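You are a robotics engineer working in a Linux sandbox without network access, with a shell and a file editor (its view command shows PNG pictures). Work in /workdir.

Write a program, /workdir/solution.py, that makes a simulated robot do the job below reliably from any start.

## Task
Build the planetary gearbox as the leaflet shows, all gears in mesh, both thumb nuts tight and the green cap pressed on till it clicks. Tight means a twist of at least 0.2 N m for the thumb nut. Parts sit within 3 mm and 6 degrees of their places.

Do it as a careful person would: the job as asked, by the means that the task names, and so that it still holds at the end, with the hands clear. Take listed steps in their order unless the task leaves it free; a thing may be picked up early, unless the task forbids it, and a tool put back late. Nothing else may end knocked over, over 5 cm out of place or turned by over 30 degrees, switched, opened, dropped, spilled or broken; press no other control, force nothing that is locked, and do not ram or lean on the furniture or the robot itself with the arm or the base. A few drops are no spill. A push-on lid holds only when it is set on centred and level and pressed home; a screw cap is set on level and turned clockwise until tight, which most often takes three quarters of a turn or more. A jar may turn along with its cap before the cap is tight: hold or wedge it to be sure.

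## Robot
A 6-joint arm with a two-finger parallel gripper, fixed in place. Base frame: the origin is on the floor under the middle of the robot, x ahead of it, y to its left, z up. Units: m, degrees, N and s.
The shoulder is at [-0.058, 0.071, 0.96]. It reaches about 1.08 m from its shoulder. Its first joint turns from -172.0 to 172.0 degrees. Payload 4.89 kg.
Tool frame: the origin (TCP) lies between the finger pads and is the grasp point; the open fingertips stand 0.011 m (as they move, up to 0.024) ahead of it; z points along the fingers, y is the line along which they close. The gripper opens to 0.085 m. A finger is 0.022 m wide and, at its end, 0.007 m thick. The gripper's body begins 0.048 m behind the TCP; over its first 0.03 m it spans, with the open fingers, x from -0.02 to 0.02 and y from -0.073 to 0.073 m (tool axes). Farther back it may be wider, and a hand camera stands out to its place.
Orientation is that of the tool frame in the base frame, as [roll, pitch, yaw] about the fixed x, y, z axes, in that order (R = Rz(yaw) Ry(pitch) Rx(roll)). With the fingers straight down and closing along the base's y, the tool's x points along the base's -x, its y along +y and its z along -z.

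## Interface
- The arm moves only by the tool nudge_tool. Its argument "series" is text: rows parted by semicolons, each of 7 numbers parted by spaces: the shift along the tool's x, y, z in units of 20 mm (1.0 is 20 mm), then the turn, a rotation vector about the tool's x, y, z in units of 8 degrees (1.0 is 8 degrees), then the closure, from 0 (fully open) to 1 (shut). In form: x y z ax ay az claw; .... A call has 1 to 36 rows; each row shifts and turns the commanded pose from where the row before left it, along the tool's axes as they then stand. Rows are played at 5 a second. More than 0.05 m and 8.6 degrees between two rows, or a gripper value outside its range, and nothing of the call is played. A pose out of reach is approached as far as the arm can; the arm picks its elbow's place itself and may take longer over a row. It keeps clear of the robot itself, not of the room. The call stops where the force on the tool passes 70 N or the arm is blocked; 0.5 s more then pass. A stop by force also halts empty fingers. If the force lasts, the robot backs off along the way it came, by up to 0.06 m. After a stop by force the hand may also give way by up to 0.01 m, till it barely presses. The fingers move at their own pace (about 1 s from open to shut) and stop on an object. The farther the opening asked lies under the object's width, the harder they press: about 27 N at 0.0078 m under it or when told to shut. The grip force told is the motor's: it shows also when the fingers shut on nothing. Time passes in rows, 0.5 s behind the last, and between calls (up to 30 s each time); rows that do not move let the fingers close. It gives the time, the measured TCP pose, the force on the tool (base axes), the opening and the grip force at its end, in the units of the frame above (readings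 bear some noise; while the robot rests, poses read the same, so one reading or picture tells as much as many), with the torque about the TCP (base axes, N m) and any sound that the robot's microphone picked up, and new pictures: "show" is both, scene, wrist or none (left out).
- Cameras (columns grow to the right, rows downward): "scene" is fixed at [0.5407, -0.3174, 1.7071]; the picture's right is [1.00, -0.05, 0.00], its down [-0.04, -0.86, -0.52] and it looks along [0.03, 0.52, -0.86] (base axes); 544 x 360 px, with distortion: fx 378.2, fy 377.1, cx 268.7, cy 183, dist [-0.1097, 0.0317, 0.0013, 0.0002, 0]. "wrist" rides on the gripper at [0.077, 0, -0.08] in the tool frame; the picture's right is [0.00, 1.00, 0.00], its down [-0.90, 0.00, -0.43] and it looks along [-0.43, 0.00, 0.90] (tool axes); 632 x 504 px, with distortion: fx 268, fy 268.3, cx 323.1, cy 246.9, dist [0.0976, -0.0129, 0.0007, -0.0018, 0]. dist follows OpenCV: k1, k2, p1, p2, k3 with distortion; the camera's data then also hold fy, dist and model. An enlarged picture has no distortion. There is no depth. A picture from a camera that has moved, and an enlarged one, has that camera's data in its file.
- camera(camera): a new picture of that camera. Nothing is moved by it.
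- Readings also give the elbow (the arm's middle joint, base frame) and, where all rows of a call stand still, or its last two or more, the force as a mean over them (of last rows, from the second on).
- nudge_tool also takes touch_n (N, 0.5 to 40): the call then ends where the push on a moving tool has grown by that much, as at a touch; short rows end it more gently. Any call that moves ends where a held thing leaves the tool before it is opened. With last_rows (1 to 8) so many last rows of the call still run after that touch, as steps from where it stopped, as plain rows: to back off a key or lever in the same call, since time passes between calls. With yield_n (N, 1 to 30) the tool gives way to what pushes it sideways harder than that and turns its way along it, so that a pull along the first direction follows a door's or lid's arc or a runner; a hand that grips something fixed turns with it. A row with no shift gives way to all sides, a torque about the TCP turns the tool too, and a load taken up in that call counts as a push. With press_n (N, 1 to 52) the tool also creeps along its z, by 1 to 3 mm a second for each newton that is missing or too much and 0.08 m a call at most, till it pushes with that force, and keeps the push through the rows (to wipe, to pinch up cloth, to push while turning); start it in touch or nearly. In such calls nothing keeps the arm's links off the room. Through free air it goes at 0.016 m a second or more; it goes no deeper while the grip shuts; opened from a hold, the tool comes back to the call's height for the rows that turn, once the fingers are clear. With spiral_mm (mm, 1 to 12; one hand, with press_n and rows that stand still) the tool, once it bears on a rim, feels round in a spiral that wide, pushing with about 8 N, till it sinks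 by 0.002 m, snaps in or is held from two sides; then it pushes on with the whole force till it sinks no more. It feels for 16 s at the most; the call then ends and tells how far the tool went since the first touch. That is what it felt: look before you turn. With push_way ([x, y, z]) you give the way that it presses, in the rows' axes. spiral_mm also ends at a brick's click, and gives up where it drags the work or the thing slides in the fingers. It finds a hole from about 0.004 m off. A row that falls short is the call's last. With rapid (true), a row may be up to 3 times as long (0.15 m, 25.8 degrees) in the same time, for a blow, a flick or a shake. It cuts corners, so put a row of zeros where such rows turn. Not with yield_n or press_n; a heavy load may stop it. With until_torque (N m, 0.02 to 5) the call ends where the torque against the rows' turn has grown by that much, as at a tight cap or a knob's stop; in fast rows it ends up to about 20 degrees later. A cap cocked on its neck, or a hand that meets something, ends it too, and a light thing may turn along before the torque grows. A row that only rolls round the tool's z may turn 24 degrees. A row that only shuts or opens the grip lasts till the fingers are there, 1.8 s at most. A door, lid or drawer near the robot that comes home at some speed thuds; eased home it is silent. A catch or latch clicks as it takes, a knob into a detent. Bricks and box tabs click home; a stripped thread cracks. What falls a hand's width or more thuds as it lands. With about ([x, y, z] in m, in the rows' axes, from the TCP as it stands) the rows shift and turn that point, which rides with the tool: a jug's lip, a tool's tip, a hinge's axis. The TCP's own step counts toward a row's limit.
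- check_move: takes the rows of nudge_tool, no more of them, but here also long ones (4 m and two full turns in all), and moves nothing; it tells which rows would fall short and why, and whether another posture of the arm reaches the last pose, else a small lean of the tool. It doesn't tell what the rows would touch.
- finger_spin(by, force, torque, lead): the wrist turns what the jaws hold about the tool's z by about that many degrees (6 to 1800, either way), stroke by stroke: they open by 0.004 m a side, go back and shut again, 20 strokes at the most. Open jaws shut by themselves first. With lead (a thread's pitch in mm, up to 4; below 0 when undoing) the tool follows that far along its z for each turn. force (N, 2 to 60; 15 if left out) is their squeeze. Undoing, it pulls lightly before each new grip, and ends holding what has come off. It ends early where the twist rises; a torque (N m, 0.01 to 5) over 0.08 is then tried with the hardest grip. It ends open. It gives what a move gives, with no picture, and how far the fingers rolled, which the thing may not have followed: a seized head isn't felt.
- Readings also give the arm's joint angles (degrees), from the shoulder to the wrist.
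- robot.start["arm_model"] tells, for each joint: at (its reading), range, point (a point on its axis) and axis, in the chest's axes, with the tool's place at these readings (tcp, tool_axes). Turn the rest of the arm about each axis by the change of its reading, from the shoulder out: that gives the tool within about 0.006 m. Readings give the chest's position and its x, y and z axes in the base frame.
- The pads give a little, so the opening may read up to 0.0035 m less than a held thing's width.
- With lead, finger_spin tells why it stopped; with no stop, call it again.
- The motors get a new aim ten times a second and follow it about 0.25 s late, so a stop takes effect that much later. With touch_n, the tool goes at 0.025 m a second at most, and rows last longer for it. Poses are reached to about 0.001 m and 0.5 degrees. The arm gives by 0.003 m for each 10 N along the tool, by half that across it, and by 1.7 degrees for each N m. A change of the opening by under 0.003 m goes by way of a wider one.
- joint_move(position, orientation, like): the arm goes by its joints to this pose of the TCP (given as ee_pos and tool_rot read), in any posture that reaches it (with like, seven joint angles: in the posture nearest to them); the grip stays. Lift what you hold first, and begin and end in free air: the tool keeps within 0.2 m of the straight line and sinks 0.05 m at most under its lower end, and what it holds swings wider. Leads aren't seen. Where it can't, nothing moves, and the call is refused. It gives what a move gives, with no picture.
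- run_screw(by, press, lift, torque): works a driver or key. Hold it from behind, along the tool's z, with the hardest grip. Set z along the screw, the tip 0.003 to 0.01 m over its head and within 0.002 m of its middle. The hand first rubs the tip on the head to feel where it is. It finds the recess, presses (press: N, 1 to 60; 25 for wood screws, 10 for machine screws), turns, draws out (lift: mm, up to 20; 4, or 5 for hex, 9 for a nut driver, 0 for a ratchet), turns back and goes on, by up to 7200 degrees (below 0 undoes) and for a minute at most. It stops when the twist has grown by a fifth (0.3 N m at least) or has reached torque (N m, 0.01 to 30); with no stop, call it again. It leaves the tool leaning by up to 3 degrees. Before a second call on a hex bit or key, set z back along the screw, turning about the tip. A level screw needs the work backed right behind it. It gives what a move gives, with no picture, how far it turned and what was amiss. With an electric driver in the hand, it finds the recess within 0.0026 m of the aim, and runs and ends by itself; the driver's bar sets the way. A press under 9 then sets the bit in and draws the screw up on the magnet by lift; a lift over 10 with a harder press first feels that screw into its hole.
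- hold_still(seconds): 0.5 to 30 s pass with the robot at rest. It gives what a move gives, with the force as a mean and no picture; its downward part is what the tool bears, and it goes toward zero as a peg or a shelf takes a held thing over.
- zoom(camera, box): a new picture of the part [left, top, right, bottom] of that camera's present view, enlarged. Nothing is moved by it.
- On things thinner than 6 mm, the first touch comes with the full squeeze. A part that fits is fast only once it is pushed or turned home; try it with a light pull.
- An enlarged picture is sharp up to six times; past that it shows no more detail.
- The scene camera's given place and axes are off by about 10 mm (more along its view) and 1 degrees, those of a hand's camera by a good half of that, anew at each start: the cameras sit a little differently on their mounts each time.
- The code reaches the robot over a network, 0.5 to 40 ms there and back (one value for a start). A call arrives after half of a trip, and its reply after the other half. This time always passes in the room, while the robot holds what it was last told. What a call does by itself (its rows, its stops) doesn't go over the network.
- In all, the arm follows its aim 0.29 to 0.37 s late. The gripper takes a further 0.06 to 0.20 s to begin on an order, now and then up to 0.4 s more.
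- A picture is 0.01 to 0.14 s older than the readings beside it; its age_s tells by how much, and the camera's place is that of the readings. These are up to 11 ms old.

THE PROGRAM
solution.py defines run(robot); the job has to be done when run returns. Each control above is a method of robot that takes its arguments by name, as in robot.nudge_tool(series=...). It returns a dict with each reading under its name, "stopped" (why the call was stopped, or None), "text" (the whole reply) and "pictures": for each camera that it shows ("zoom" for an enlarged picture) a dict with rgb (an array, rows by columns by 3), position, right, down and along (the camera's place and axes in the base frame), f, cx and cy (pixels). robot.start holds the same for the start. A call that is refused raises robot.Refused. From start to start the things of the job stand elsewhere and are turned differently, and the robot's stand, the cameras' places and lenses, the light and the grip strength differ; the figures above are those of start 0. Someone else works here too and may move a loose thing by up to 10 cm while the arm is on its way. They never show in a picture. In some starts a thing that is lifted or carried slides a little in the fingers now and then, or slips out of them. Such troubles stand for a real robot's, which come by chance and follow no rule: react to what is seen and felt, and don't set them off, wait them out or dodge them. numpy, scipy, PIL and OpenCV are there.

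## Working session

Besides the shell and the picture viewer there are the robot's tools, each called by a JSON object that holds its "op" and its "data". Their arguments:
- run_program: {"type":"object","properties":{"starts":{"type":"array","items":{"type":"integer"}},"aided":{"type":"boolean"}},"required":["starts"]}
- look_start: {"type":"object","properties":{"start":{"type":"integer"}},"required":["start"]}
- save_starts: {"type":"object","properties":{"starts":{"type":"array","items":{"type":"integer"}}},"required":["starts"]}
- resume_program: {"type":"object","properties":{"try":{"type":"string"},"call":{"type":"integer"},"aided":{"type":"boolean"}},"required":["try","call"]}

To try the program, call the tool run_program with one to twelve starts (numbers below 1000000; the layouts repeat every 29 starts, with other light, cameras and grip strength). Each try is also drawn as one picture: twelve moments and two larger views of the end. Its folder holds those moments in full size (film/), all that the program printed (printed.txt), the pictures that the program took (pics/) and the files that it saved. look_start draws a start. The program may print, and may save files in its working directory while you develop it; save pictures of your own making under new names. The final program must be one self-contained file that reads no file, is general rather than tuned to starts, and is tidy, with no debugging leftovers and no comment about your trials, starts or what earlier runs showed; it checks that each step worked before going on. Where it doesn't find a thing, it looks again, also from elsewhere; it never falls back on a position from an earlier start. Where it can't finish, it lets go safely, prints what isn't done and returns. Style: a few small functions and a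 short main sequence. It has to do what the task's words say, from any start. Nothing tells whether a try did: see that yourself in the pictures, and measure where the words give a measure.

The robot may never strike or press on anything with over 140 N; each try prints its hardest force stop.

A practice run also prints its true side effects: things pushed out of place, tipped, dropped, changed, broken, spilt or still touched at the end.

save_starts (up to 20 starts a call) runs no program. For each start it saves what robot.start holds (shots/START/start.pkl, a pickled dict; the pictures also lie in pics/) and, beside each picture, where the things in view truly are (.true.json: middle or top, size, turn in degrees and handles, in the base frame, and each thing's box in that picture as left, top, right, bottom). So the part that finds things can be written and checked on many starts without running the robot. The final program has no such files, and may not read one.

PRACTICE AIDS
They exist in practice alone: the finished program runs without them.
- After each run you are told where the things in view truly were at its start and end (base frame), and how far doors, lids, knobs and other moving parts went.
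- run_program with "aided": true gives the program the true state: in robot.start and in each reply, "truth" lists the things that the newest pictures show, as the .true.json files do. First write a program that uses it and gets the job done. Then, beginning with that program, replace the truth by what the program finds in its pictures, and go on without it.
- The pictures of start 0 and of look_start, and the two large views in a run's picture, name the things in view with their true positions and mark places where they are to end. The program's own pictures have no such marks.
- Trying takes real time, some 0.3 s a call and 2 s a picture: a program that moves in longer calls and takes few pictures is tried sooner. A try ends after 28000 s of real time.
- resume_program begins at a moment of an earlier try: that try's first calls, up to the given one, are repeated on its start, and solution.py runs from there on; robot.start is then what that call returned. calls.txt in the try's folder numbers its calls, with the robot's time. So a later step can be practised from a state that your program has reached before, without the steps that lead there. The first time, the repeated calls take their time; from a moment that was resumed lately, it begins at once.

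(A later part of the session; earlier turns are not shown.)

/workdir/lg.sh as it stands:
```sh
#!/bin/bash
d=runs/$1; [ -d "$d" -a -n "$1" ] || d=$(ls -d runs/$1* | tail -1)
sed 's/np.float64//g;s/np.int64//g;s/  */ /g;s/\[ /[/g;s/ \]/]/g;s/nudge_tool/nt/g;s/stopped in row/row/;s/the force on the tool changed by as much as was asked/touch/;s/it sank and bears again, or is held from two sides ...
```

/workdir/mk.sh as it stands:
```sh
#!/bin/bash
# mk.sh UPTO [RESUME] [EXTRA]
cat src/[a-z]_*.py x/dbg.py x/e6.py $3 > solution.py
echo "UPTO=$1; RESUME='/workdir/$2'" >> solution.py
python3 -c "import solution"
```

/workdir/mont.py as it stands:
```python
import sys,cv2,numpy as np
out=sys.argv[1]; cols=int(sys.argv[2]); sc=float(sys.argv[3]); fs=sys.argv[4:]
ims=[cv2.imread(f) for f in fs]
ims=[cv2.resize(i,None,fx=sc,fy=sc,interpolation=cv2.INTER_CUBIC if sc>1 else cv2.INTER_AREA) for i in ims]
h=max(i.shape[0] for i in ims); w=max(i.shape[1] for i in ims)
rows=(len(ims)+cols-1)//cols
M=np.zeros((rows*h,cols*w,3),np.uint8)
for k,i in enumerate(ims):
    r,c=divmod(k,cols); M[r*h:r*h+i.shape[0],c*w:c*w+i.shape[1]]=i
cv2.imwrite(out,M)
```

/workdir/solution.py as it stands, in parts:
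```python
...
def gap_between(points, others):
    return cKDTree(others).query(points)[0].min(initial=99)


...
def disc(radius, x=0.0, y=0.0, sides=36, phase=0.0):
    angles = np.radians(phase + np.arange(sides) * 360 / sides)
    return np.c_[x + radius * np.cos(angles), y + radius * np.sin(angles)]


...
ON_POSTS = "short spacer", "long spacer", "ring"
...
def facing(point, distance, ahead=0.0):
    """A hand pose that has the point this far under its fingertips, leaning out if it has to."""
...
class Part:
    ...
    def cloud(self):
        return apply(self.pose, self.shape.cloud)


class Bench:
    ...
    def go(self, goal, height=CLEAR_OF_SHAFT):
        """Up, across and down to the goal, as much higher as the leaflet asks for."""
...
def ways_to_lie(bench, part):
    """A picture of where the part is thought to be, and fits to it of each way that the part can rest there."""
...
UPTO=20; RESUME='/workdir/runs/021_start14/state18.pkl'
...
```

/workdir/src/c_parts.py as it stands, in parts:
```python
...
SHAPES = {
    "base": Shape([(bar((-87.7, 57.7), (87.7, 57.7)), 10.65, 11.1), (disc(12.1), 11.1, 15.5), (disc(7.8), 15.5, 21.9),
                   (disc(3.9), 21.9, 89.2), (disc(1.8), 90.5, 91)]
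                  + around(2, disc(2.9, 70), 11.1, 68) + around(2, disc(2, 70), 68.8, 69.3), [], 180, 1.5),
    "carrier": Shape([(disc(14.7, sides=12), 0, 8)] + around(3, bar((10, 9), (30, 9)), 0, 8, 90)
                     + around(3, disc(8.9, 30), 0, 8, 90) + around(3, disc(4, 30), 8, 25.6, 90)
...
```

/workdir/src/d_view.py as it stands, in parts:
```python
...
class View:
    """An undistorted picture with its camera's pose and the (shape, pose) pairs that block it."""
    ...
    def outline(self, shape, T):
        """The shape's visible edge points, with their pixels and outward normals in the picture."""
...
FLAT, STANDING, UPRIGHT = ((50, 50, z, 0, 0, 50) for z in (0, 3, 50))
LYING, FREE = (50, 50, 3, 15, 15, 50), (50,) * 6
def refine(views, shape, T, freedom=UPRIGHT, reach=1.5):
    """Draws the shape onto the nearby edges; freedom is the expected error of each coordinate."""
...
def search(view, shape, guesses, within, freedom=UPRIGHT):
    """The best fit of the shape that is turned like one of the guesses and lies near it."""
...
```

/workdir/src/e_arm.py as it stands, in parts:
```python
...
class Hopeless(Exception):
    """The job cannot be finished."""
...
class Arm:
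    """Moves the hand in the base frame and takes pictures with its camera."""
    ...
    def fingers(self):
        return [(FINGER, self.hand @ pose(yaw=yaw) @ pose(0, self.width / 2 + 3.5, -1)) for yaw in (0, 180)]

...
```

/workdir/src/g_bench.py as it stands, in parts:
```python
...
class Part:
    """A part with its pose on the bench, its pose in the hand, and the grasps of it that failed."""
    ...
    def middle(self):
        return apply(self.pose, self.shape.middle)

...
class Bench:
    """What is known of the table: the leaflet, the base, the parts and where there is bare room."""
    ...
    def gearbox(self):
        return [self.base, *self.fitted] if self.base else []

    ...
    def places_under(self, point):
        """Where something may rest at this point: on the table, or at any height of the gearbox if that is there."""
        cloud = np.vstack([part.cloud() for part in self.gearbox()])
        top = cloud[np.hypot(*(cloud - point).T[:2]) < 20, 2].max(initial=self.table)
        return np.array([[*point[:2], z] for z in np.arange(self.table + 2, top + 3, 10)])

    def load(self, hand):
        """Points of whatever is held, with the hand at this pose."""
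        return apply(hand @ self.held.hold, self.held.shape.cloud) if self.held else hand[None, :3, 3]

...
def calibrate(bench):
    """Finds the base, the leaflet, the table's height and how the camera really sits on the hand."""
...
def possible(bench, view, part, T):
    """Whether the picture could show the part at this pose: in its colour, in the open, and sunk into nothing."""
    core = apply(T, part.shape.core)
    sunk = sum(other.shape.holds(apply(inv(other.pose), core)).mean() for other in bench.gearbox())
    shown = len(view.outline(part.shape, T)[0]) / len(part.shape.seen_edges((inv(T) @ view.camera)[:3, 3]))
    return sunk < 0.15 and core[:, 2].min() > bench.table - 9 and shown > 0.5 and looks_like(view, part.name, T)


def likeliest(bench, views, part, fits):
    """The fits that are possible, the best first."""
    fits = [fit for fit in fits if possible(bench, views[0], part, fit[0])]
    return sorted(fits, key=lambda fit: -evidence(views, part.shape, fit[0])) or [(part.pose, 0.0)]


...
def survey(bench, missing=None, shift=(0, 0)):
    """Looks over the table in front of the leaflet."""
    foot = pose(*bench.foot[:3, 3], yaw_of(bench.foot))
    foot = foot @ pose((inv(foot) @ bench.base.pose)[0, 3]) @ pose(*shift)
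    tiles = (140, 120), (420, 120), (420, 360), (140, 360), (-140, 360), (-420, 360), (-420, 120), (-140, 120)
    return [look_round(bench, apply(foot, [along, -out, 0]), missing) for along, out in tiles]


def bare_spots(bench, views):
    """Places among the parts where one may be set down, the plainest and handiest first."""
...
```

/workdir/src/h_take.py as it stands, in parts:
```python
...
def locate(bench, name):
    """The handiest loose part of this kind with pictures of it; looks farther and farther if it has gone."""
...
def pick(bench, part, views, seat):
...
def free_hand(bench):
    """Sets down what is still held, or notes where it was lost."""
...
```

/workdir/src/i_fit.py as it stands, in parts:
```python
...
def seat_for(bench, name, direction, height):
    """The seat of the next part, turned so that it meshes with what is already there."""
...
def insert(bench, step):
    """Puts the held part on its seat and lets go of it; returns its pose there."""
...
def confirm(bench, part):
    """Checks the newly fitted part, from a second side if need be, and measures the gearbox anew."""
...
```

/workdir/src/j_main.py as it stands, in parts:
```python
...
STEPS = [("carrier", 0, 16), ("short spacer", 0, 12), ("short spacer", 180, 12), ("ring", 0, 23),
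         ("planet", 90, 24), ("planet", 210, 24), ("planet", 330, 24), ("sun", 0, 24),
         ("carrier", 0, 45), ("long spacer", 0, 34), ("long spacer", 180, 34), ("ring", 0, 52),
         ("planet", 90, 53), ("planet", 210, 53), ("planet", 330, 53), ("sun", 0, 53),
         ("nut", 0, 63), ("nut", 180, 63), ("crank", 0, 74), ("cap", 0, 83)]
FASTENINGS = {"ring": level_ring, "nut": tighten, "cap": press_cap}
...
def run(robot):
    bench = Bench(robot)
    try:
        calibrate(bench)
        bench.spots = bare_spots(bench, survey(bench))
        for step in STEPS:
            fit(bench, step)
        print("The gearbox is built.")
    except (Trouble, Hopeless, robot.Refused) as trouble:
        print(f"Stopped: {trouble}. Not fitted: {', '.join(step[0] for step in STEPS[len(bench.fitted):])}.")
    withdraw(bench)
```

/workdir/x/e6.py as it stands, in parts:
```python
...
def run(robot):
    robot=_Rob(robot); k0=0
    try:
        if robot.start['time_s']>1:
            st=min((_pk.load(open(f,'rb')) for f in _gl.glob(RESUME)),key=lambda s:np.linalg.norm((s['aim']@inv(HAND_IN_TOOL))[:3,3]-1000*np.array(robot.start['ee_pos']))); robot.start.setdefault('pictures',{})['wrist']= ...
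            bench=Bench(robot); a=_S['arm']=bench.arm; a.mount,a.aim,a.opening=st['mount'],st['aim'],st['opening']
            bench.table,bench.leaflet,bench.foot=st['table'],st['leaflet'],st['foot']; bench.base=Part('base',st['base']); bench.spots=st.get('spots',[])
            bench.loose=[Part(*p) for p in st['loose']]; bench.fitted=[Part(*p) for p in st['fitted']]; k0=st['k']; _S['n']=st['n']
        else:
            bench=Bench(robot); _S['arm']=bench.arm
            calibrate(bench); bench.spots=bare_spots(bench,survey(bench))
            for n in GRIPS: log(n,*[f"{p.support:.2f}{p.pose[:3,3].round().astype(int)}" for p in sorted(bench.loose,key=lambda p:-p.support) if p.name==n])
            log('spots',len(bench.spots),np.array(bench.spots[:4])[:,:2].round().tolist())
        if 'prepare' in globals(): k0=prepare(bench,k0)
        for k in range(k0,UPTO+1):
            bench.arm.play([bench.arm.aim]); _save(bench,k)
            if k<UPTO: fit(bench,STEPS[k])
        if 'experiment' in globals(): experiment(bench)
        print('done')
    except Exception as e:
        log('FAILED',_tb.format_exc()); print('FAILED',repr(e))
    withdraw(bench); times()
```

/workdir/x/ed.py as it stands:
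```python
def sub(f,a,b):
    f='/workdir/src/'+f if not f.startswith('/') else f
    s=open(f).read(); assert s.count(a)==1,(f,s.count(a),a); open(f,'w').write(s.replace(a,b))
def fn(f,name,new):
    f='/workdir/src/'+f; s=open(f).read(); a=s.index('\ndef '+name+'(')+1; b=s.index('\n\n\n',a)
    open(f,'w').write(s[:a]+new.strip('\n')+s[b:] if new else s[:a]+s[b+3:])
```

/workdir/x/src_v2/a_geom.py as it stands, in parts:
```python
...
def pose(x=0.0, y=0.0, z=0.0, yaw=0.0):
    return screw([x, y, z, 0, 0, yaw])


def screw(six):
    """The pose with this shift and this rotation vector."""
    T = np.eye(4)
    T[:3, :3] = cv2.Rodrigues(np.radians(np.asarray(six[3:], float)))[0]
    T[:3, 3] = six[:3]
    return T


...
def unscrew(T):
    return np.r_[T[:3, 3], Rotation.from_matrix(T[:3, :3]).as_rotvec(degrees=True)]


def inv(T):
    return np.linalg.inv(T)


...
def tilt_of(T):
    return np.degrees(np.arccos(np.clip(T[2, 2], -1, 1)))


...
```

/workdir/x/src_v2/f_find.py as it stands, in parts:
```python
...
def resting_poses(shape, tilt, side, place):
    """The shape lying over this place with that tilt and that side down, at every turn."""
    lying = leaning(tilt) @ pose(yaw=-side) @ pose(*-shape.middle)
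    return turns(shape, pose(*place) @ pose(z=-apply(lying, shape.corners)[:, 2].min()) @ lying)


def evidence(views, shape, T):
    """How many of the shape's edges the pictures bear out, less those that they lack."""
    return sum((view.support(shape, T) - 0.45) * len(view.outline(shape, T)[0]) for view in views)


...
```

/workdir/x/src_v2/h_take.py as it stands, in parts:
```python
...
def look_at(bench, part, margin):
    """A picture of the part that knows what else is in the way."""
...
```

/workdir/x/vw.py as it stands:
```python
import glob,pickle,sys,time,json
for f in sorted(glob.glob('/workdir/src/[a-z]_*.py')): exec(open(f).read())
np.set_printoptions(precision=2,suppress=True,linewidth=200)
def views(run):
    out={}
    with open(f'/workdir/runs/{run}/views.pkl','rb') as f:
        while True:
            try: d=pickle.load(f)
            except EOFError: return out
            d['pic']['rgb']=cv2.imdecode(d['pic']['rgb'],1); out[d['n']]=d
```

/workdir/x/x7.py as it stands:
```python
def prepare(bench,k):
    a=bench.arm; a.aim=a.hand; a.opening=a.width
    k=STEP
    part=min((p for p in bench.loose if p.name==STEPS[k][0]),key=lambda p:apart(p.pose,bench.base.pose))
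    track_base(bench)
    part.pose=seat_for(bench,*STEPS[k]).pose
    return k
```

```bash
cd /workdir && cat >> x/vw.py <<'EOF'
def log(*a): print(*a)
def overlay(*a): pass
class _A: pass
def load_bench(path):
    st=pickle.load(open(path,'rb')); b=Bench.__new__(Bench); b.arm=Arm.__new__(Arm)
    b.table,b.leaflet,b.foot=st['table'],st['leaflet'],st['foot']; b.base=Part('base',st['base']); b.spots=st.get('spots',[])
    b.loose=[Part(*p) for p in st['loose']]; b.fitted=[Part(*p) for p in st['fitted']]; b.held=None; b.mistaken=[]
    return b
def mkview(b,d,but=None):
    b.arm.hand,b.arm.width=d['hand'],d['width']
    return View(d['pic'],d['hand']@d['mount'],[(p.shape,p.pose) for p in b.gearbox() if p is not but]+b.arm.fingers())
def draw(view,items,name):
    im=view.rgb[:,:,::-1].copy()
    for shape,T in items:
        for p in view.outline(shape,T)[1]: cv2.circle(im,tuple(int(round(v*4)) for v in p),3,(255,0,255),-1,cv2.LINE_AA,2)
    cv2.imwrite(name,im)
EOF
cat > x/t4.py <<'EOF'
exec(open('/workdir/x/vw.py').read())
V=views('025_start14'); b=load_bench('runs/025_start14/state18.pkl')
vs=[mkview(b,V[n]) for n in (446,448)]
shape=SHAPES['crank']; part=Part('crank',b.base.pose@pose(z=74))
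t=time.time()
places=b.places_under(part.middle())
fits=[search(vs[0], shape, resting_poses(shape, 0, 0, place), 16, STANDING) for place in places]
print(time.time()-t)
for T,s in fits: print(unscrew(inv(b.base.pose)@T),s,possible(b,vs[0],part,T),evidence(vs[:1],shape,T))
fits=likeliest(b,vs[:1],part,fits)
for T0,_ in fits[:3]:
  for tx,ty in [(0,0),(14,0),(-14,0),(0,14),(0,-14)]:
    t=time.time()
    G=T0@screw([0,0,0,tx,ty,0])
    T,s=refine(vs,shape,refine(vs,shape,G,FREE,4)[0],FREE)
    print(tx,ty,unscrew(inv(b.base.pose)@T),round(tilt_of(T)),round(s,2),round(time.time()-t,2))
EOF
python3 x/t4.py
```

```text
14.218870162963867
[ -0.04  -2.01   2.     0.     0.   -26.53] 0.7009761361637692 False 7.2783079487493065
[ -3.28   2.98  11.77   0.     0.   154.73] 0.6836557803048185 False 22.43095490926258
[ -2.58   2.92  21.81   0.     0.   154.61] 0.669316711461965 False 21.712354434734536
[ -1.75   2.82  31.72   0.     0.   154.46] 0.5953783479440429 False 18.026915145061317
[  0.32   2.09  42.81   0.     0.   154.33] 0.5065736839373123 False 9.956968372966958
[ -0.41   2.8   55.72   0.     0.   154.17] 0.38543882169334764 False -15.365560436983264
[ -0.1    3.09  68.31   0.     0.   153.78] 0.4295095249264505 True -6.372537747873897
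[ -0.55   3.55  76.31   0.     0.   154.05] 0.46882511819431577 True 6.513490895233253
[ -1.6    4.27  83.     0.     0.   153.78] 0.4549685707215163 True 1.808559742631932
[ -2.38   4.83  86.56   0.     0.   153.84] 0.44541732740427015 True -1.6680928248456706
0 0 [ -0.67   3.53  77.86  -0.43   2.72 153.93] 2 0.36 0.54
14 0 [ -1.2    2.19  79.51  -9.72  23.1  151.49] 18 0.5 0.55
-14 0 [ -0.18   3.88  78.6   -5.88 -12.65 154.82] 10 0.26 0.55
0 14 [  0.04   3.12  78.17 -19.75   7.67 152.78] 15 0.42 0.5
0 -14 [ -0.54   3.66  77.43  11.62  -7.27 153.11] 10 0.3 0.54
0 0 [ -1.45   3.96  82.37  -7.76   5.04 153.61] 7 0.39 0.53
14 0 [ -1.66   3.71  82.5   -6.09  15.8  151.26] 12 0.34 0.59
-14 0 [  0.23   4.08  79.76 -13.65  -9.12 155.7 ] 12 0.27 0.57
0 14 [ -0.14   3.18  78.48 -17.94   7.61 152.94] 14 0.41 0.54
0 -14 [ -0.35   3.42  77.95  10.16  -1.5  153.37] 7 0.31 0.58
0 0 [ -1.46   4.    82.52  -7.63   4.39 153.66] 6 0.4 0.56
14 0 [ -2.2    3.53  84.58  -2.99  18.36 151.31] 14 0.33 0.57
-14 0 [ -0.5    4.1   80.27 -14.96  -5.83 155.2 ] 12 0.3 0.58
0 14 [ -0.59   3.71  79.84 -14.61   5.76 153.13] 11 0.37 0.58
0 -14 [ -0.92   3.9   83.95  12.14  -2.01 153.31] 9 0.28 0.59
```

```bash
cd /workdir && cat > x/t4.py <<'EOF'
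exec(open('/workdir/x/vw.py').read())
V=views('025_start14'); b=load_bench('runs/025_start14/state18.pkl')
vs=[mkview(b,V[n]) for n in (446,448)]
shape=SHAPES['crank']
T0=b.base.pose@screw([ -0.55,   3.55,  76.31,   0.,     0.,   154.05])
best=[]
for tx in (-25,-12,0,12,25):
  for ty in (-12,0,12):
    T=T0@screw([0,0,0,tx,ty,0])
    for k in range(3): T,s=refine(vs,shape,T,FREE,4)
    print(tx,ty,unscrew(inv(T0)@T),round(tilt_of(T)),round(s,2)); best.append((s,T))
T=max(best,key=lambda x:x[0])[1]
for k,v in enumerate(vs): draw(v,[(shape,T)],f'v/a{k}.jpg')
EOF
python3 x/t4.py; python3 mont.py v/m.png 2 1 v/a0.jpg v/a1.jpg
```

```text
-25 -12 [ -0.52  -1.29   3.08 -23.69  -3.4    1.91] 24 0.21
-25 0 [ -0.29  -1.28   4.07 -26.13   9.48   3.65] 28 0.27
-25 12 [ -0.56  -1.23   3.29 -26.19  15.13   4.53] 30 0.29
-12 -12 [-0.48 -0.26  0.38 -4.97  0.06  0.6 ] 5 0.31
-12 0 [-0.42 -0.29  2.39 -2.53 13.92  1.31] 14 0.37
-12 12 [-0.62 -0.35  2.25 -2.89 15.17  1.32] 15 0.35
0 -12 [ 0.12 -0.03  1.27 -0.62 -1.39 -0.03] 2 0.33
0 0 [ 0.72  0.16  3.69  3.29  4.31 -0.11] 5 0.37
0 12 [-0.68  0.08  1.9   1.94 14.98  0.03] 15 0.42
12 -12 [ 1.03  1.    3.9  13.78 -4.07 -0.23] 14 0.21
12 0 [-0.33  1.69  3.62 15.81 15.79 -1.7 ] 22 0.67
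12 12 [-0.33  1.69  3.62 15.82 15.83 -1.71] 22 0.67
25 -12 [-0.24  1.43  4.47 21.62 -6.52  0.28] 23 0.22
25 0 [-0.29  1.72  3.66 16.21 15.22 -1.7 ] 22 0.66
25 12 [-0.33  1.69  3.62 15.82 15.82 -1.71] 22 0.67
```

View /workdir/v/m.png

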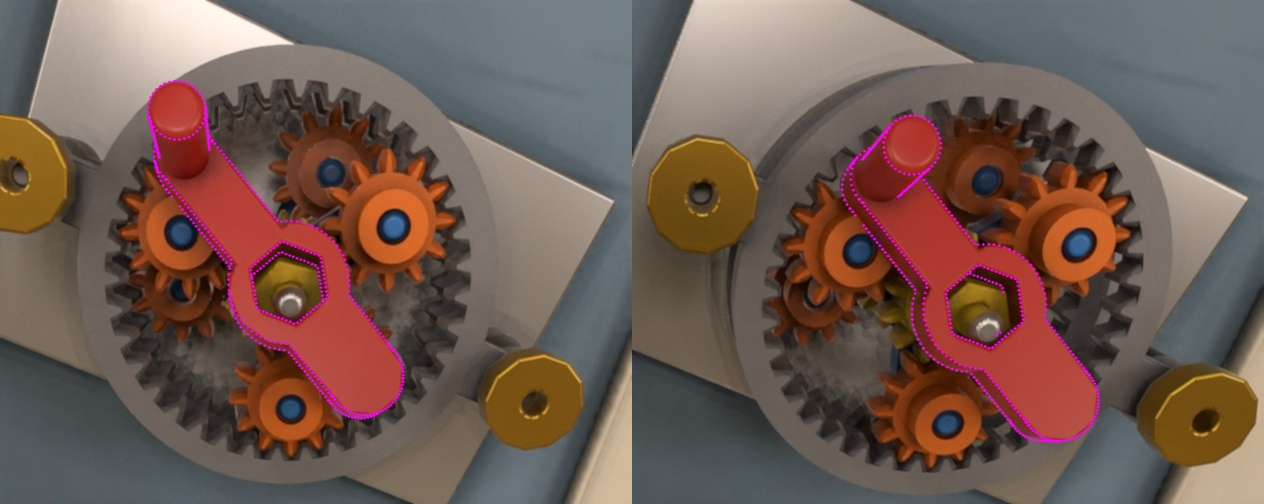

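```bash
cd /workdir && cat > /tmp/e.py <<'EOF'
exec(open('/workdir/x/ed.py').read())
sub('f_find.py','''def evidence(''','''def tipped(shape, T):
    """The shape tipped over a little to each side."""
    return [T @ pose(*shape.middle) @ screw([0, 0, 0, x, y, 0]) @ pose(*-shape.middle) for x, y in disc(19, sides=8)]


def evidence(''')
fn('h_take.py','examine','''
def best_in_both(bench, views, part, guesses):
    fits = [refine(views, part.shape, refine(views, part.shape, T, FREE, 4)[0], FREE) for T in guesses]
    log(" twice", *[f"{tilt_of(f[0]):.0f}:{f[1]:.2f}" for f in fits])
    return likeliest(bench, views, part, fits)[0]


def examine(bench, part):
    """Measures how a loose part lies; returns the pictures of it, or none if it is not there."""
    shape = part.shape
    bench.go(facing(bench.places_under(part.middle()).mean(0), 125, 40))
    view, fits = ways_to_lie(bench, part)
    views, fits = [view], likeliest(bench, [view], part, fits)
    T, support = fits[0]
    log("examine", part.name, part.middle(), *[f"{tilt_of(f[0]):.0f}:{f[1]:.2f}/{evidence(views, shape, f[0]):.0f}" for f in fits[:4]])
    if support > 0.25 and (tilt_of(T) > 1 or support < 0.68 or T[2, 3] > bench.table + 8):
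        part.pose = T
        bench.go(bench.arm.aim @ pose(20, 70))
        views.append(look_at(bench, part, 24))
        T, support = best_in_both(bench, views, part, [guess for guess, _ in fits[:6]])
        if support < 0.62:
            T, support = best_in_both(bench, views, part, sum((tipped(shape, guess) for guess, _ in fits[:3]), [T]))
    overlay(views[-1], [(shape, T)], "loc " + part.name)
    if support < 0.5:
        return []
    if part.name in ON_POSTS and tilt_of(T) > 100:
        T = T @ screw([0, 0, shape.height, 180, 0, 0])
    part.pose, part.support = T, support
    bench.loose = [other for other in bench.loose if other is part or gap_between([other.middle()], part.cloud()) > 7]
    return views
''')
EOF
python3 /tmp/e.py; ./mk.sh 20 'runs/021_start14/state18.pkl' x/x7.py; echo "STEP=18" >> solution.py
```

```text
(no output)
```

{"op": "resume_program", "data": {"try": "021_start14", "call": 461}}

```text
start 14: the program ran to its end; ended at 994 s after 58 calls; force stops 0; side effects: none; picture: runs/026_start14/film.png
truly, at the start (base frame, m): gearbox base middle [0.733, -0.289, 0.785], turned -146.0 degrees; planet carrier middle [1.033, -0.075, 0.758], turned -97.0 degrees; short spacer middle [0.564, -0.194, 0.745], turned 162.0 degrees; short spacer middle [0.773, -0.033, 0.749], turned 138.0 degrees; ring gear middle [0.902, -0.149, 0.749], turned -135.0 degrees; planet gear middle [0.865, 0.018, 0.754], turned -134.0 degrees; planet gear middle [0.682, -0.174, 0.75], turned 96.0 degrees; planet gear middle [0.733, -0.062, 0.754], turned -45.0 degrees; sun gear middle [0.708, 0.046, 0.754], turned -47.0 degrees; planet carrier middle [0.43, -0.338, 0.758], turned -14.0 degrees; long spacer middle [0.346,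 -0.381, 0.753], turned -133.0 degrees; long spacer middle [0.44, -0.465, 0.753], turned 131.0 degrees; ring gear middle [0.586, -0.468, 0.749], turned -135.0 degrees; planet gear middle [0.534, -0.146, 0.75], turned 130.0 degrees; planet gear middle [0.357, -0.463, 0.754], turned -25.0 degrees; planet gear middle [0.524, -0.395, 0.754], turned -180.0 degrees
truly, at the end (base frame, m): gearbox base middle [0.732, -0.288, 0.785], turned -146.0 degrees; planet carrier middle [0.738, -0.292, 0.798], turned -122.0 degrees; ring gear middle [0.732, -0.289, 0.768], turned -146.0 degrees; planet gear middle [0.733, -0.258, 0.802], turned -179.0 degrees; planet gear middle [0.716, -0.263, 0.773], turned 80.0 degrees; planet gear middle [0.718, -0.315, 0.773], turned -129.0 degrees; planet carrier middle [0.74, -0.289, 0.769], turned -88.0 degrees; long spacer middle [0.674, -0.327, 0.783], turned -129.0 degrees; long spacer middle [0.79, -0.249, 0.783], turned 158.0 degrees; ring gear middle [0.732, -0.289, 0.797], turned -146.0 degrees; planet gear middle [0.757, -0.304, 0.802], turned 121.0 degrees; planet gear middle [0.705, -0.303, 0.802], turned 30.0 degrees; planet gear middle [0.762, -0.288, 0.773], turned -128.0 degrees; sun gear middle [0.732, -0.289, 0.806], turned -48.0 degrees; hand crank middle [0.729, -0.286, 0.828], turned 133.0 degrees; thumb nut middle [0.79, -0.249, 0.81], turned 173.0 degrees
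done
```

```bash
cd /workdir; ./lg.sh 026 | cut -c1-220 | head -60
```

```text
[866.1 c443] base [-0.14 -0.37 0. 0. 0. 0.11] 0.69
[867.2 c444] === step 18 ('crank', 0, 74) real 3.52 cpu 0.86
[868.8 c446] examine crank [732.23 -288.79 801.67] 0:0.47/7 0:0.45/1 172:0.44/-4 0:0.43/-8
[900.9 c448] twice 2:0.35 6:0.40 157:0.67 6:0.38 2:0.34 170:0.24
[900.9 c448] twice 10:0.36 8:0.33 22:0.65 18:0.46 18:0.38 15:0.35 12:0.21 11:0.31 12:0.28 21:0.58 22:0.66 17:0.29 15:0.36 13:0.32 13:0.25 9:0.33 9:0.29 148:0.15 162:0.22 161:0.27 166:0.24 165:0.17 158:0.29 157:0.67 167:0
[900.9 c448] grips 1 [51.]
[924.1 c450] second look [0.01 -0.12 -0.34 0.03 0.42 -0.08] 0.64 grip [-23. 0. 1.5 0. 0. 0.] tilt 22.7 z 79.37
[930.5 c453] gripped 17.9 41.7 [0.2, 0.9, -0.4] err [0.43 0.2 0.34 -0.13 -0.09 -0.27]
[931.5 c455] drawing 9.55 0.68 0.71 [0.1, -0.6, -0.3]
[932.8 c457] drawing 18.75 0.21 0.77 [-0.4, 0.0, 0.0]
[934.1 c459] drawing 28.55 0.66 0.93 [-0.3, 0.1, -0.2]
[935.3 c461] drawing 38.05 0.6 0.91 [0.7, 0.7, 0.1]
[938.7 c463] hold [0.77 -0.07 0.36] [-0.85 -0.91 -0.35] 0.62 17.9
[938.7 c464] base there 0.75
[941.9 c466] entry err [-0.16 0.63 -0.63 0.08 0.18 -0.09] [0.5, 0.1, 1.2] roll -13.12
[941.9 c467] ! nt row 7: touch None [0.1, -0.3, -0.2]
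[943.8 c467] lowered [0.08 0.17 6.88 0.08 0.08 -0.08] [0.1, -0.3, -0.2] 17.9
[949.4 c468] pressed [0.16 0.27 -0.72 -0.12 -0.22 -0.18] [-1.8, 1.6, 5.0] [0.07, 0.1, 0.0] 17.9
[953.9 c472] base [0.18 0.07 0. 0. 0. -0.12] 0.69
[953.9 c473] seen crank [0.29 0.4 -0.05 0.17 -0.07 -0.12] 0.68
[955.5 c474] === step 19 ('cap', 0, 83) real 282.76 cpu 81.59
[957.9 c476] examine cap [548.81 -241.08 748.17] 0:0.87/42 178:0.68/31 88:0.29/-17
[957.9 c476] grips 27 [14. 17. 13. 17. 12. 15. 11. 14. 10. 14. 12. 13. 13. 13.]
[963.4 c478] second look [-0.19 -0.03 0.51 0. 0. 0.] 0.84 grip [0. 0. 2.5 0. 0. 75.] tilt 0.0 z 0.65
[968.1 c481] gripped 21.7 41.6 [0.0, -0.3, 0.7] err [0.15 0.67 0.38 -0.1 -0.3 -0.01]
[971.9 c483] hold [-0.42 -0.13 -1.12] [1.49 -1.51 -5.] 0.87 21.7
[971.9 c484] base there 0.82
[974.6 c486] entry err [0.05 0.04 -0.08 0.1 -0.1 0.06] [0.1, 0.3, -0.4] roll -2.54
[977.1 c487] lowered [-0.05 -0.16 -0.08 0.1 -0.1 0.06] [0.0, 0.5, 0.0] 21.7
[981.8 c492] ! nt row 8: touch None [-0.7, -0.6, 0.1]
[983.9 c493] ! nt snap [-3.3, 2.0, 16.4]
[986.1 c493] cap 15 snap [0.29 0.3 0.43 -0. 0.4 0.] [-3.3, 2.0, 16.4]
[988.6 c496] base [-0.13 0.23 0. 0. 0. 0.06] 0.88
[988.6 c497] seen cap [0.09 0.53 -0.51 1.68 -0.34 -0.] 0.91
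[989.9 c498] === step 20 real 352.11 cpu 84.71
[994.2 c500] times {'zoom': [18, 24, 0], 'nt': [22, 94, 94], 'joint_move': [5, 9, 5], 'nt+touch_n': [11, 36, 21], 'nt+press_n': [2, 106, 8]} cpu 84.72
```

```bash
cd /workdir && cat > /tmp/e.py <<'EOF'
exec(open('/workdir/x/ed.py').read())
fn('j_main.py','fit','''
def get_bearings(bench):
    calibrate(bench)
    bench.spots = bare_spots(bench, survey(bench))


def fit(bench, step):
    """Fetches one part, fits it and checks it."""
    name = step[0]
    free_hand(bench)
    part, views = locate(bench, name)
    pick(bench, part, views, seat_for(bench, *step))
    bench.arm.heard = ""
    part.pose = insert(bench, step)
    if name in FASTENINGS:
        FASTENINGS[name](bench, part)
    confirm(bench, part)


def keep_trying(action, bench, *details):
    """Does the action, starting it over after each mishap."""
    for _ in range(10):
        try:
            return action(bench, *details)
        except (Trouble, bench.arm.robot.Refused) as trouble:
            print(f"Trying again: {trouble}")
            log("TROUBLE", trouble)
    raise Hopeless("a step keeps failing")
''')
sub('j_main.py','''        calibrate(bench)
        bench.spots = bare_spots(bench, survey(bench))
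        for step in STEPS:
            fit(bench, step)
''','''        keep_trying(get_bearings, bench)
        for step in STEPS:
            keep_trying(fit, bench, step)
''')
sub('j_main.py','except (Trouble, Hopeless, robot.Refused) as trouble:\n        print(f"Stopped','except Hopeless as trouble:\n        print(f"Stopped')
sub('/workdir/x/e6.py','calibrate(bench); bench.spots=bare_spots(bench,survey(bench))','keep_trying(get_bearings,bench)')
sub('/workdir/x/e6.py','if k<UPTO: fit(bench,STEPS[k])','if k<UPTO: keep_trying(fit,bench,STEPS[k])')
EOF
python3 /tmp/e.py; ./mk.sh 20 none; nproc; df -h /workdir | tail -1
```

```text
2
/dev/vda        252G  3.9G   78G   5% /
```

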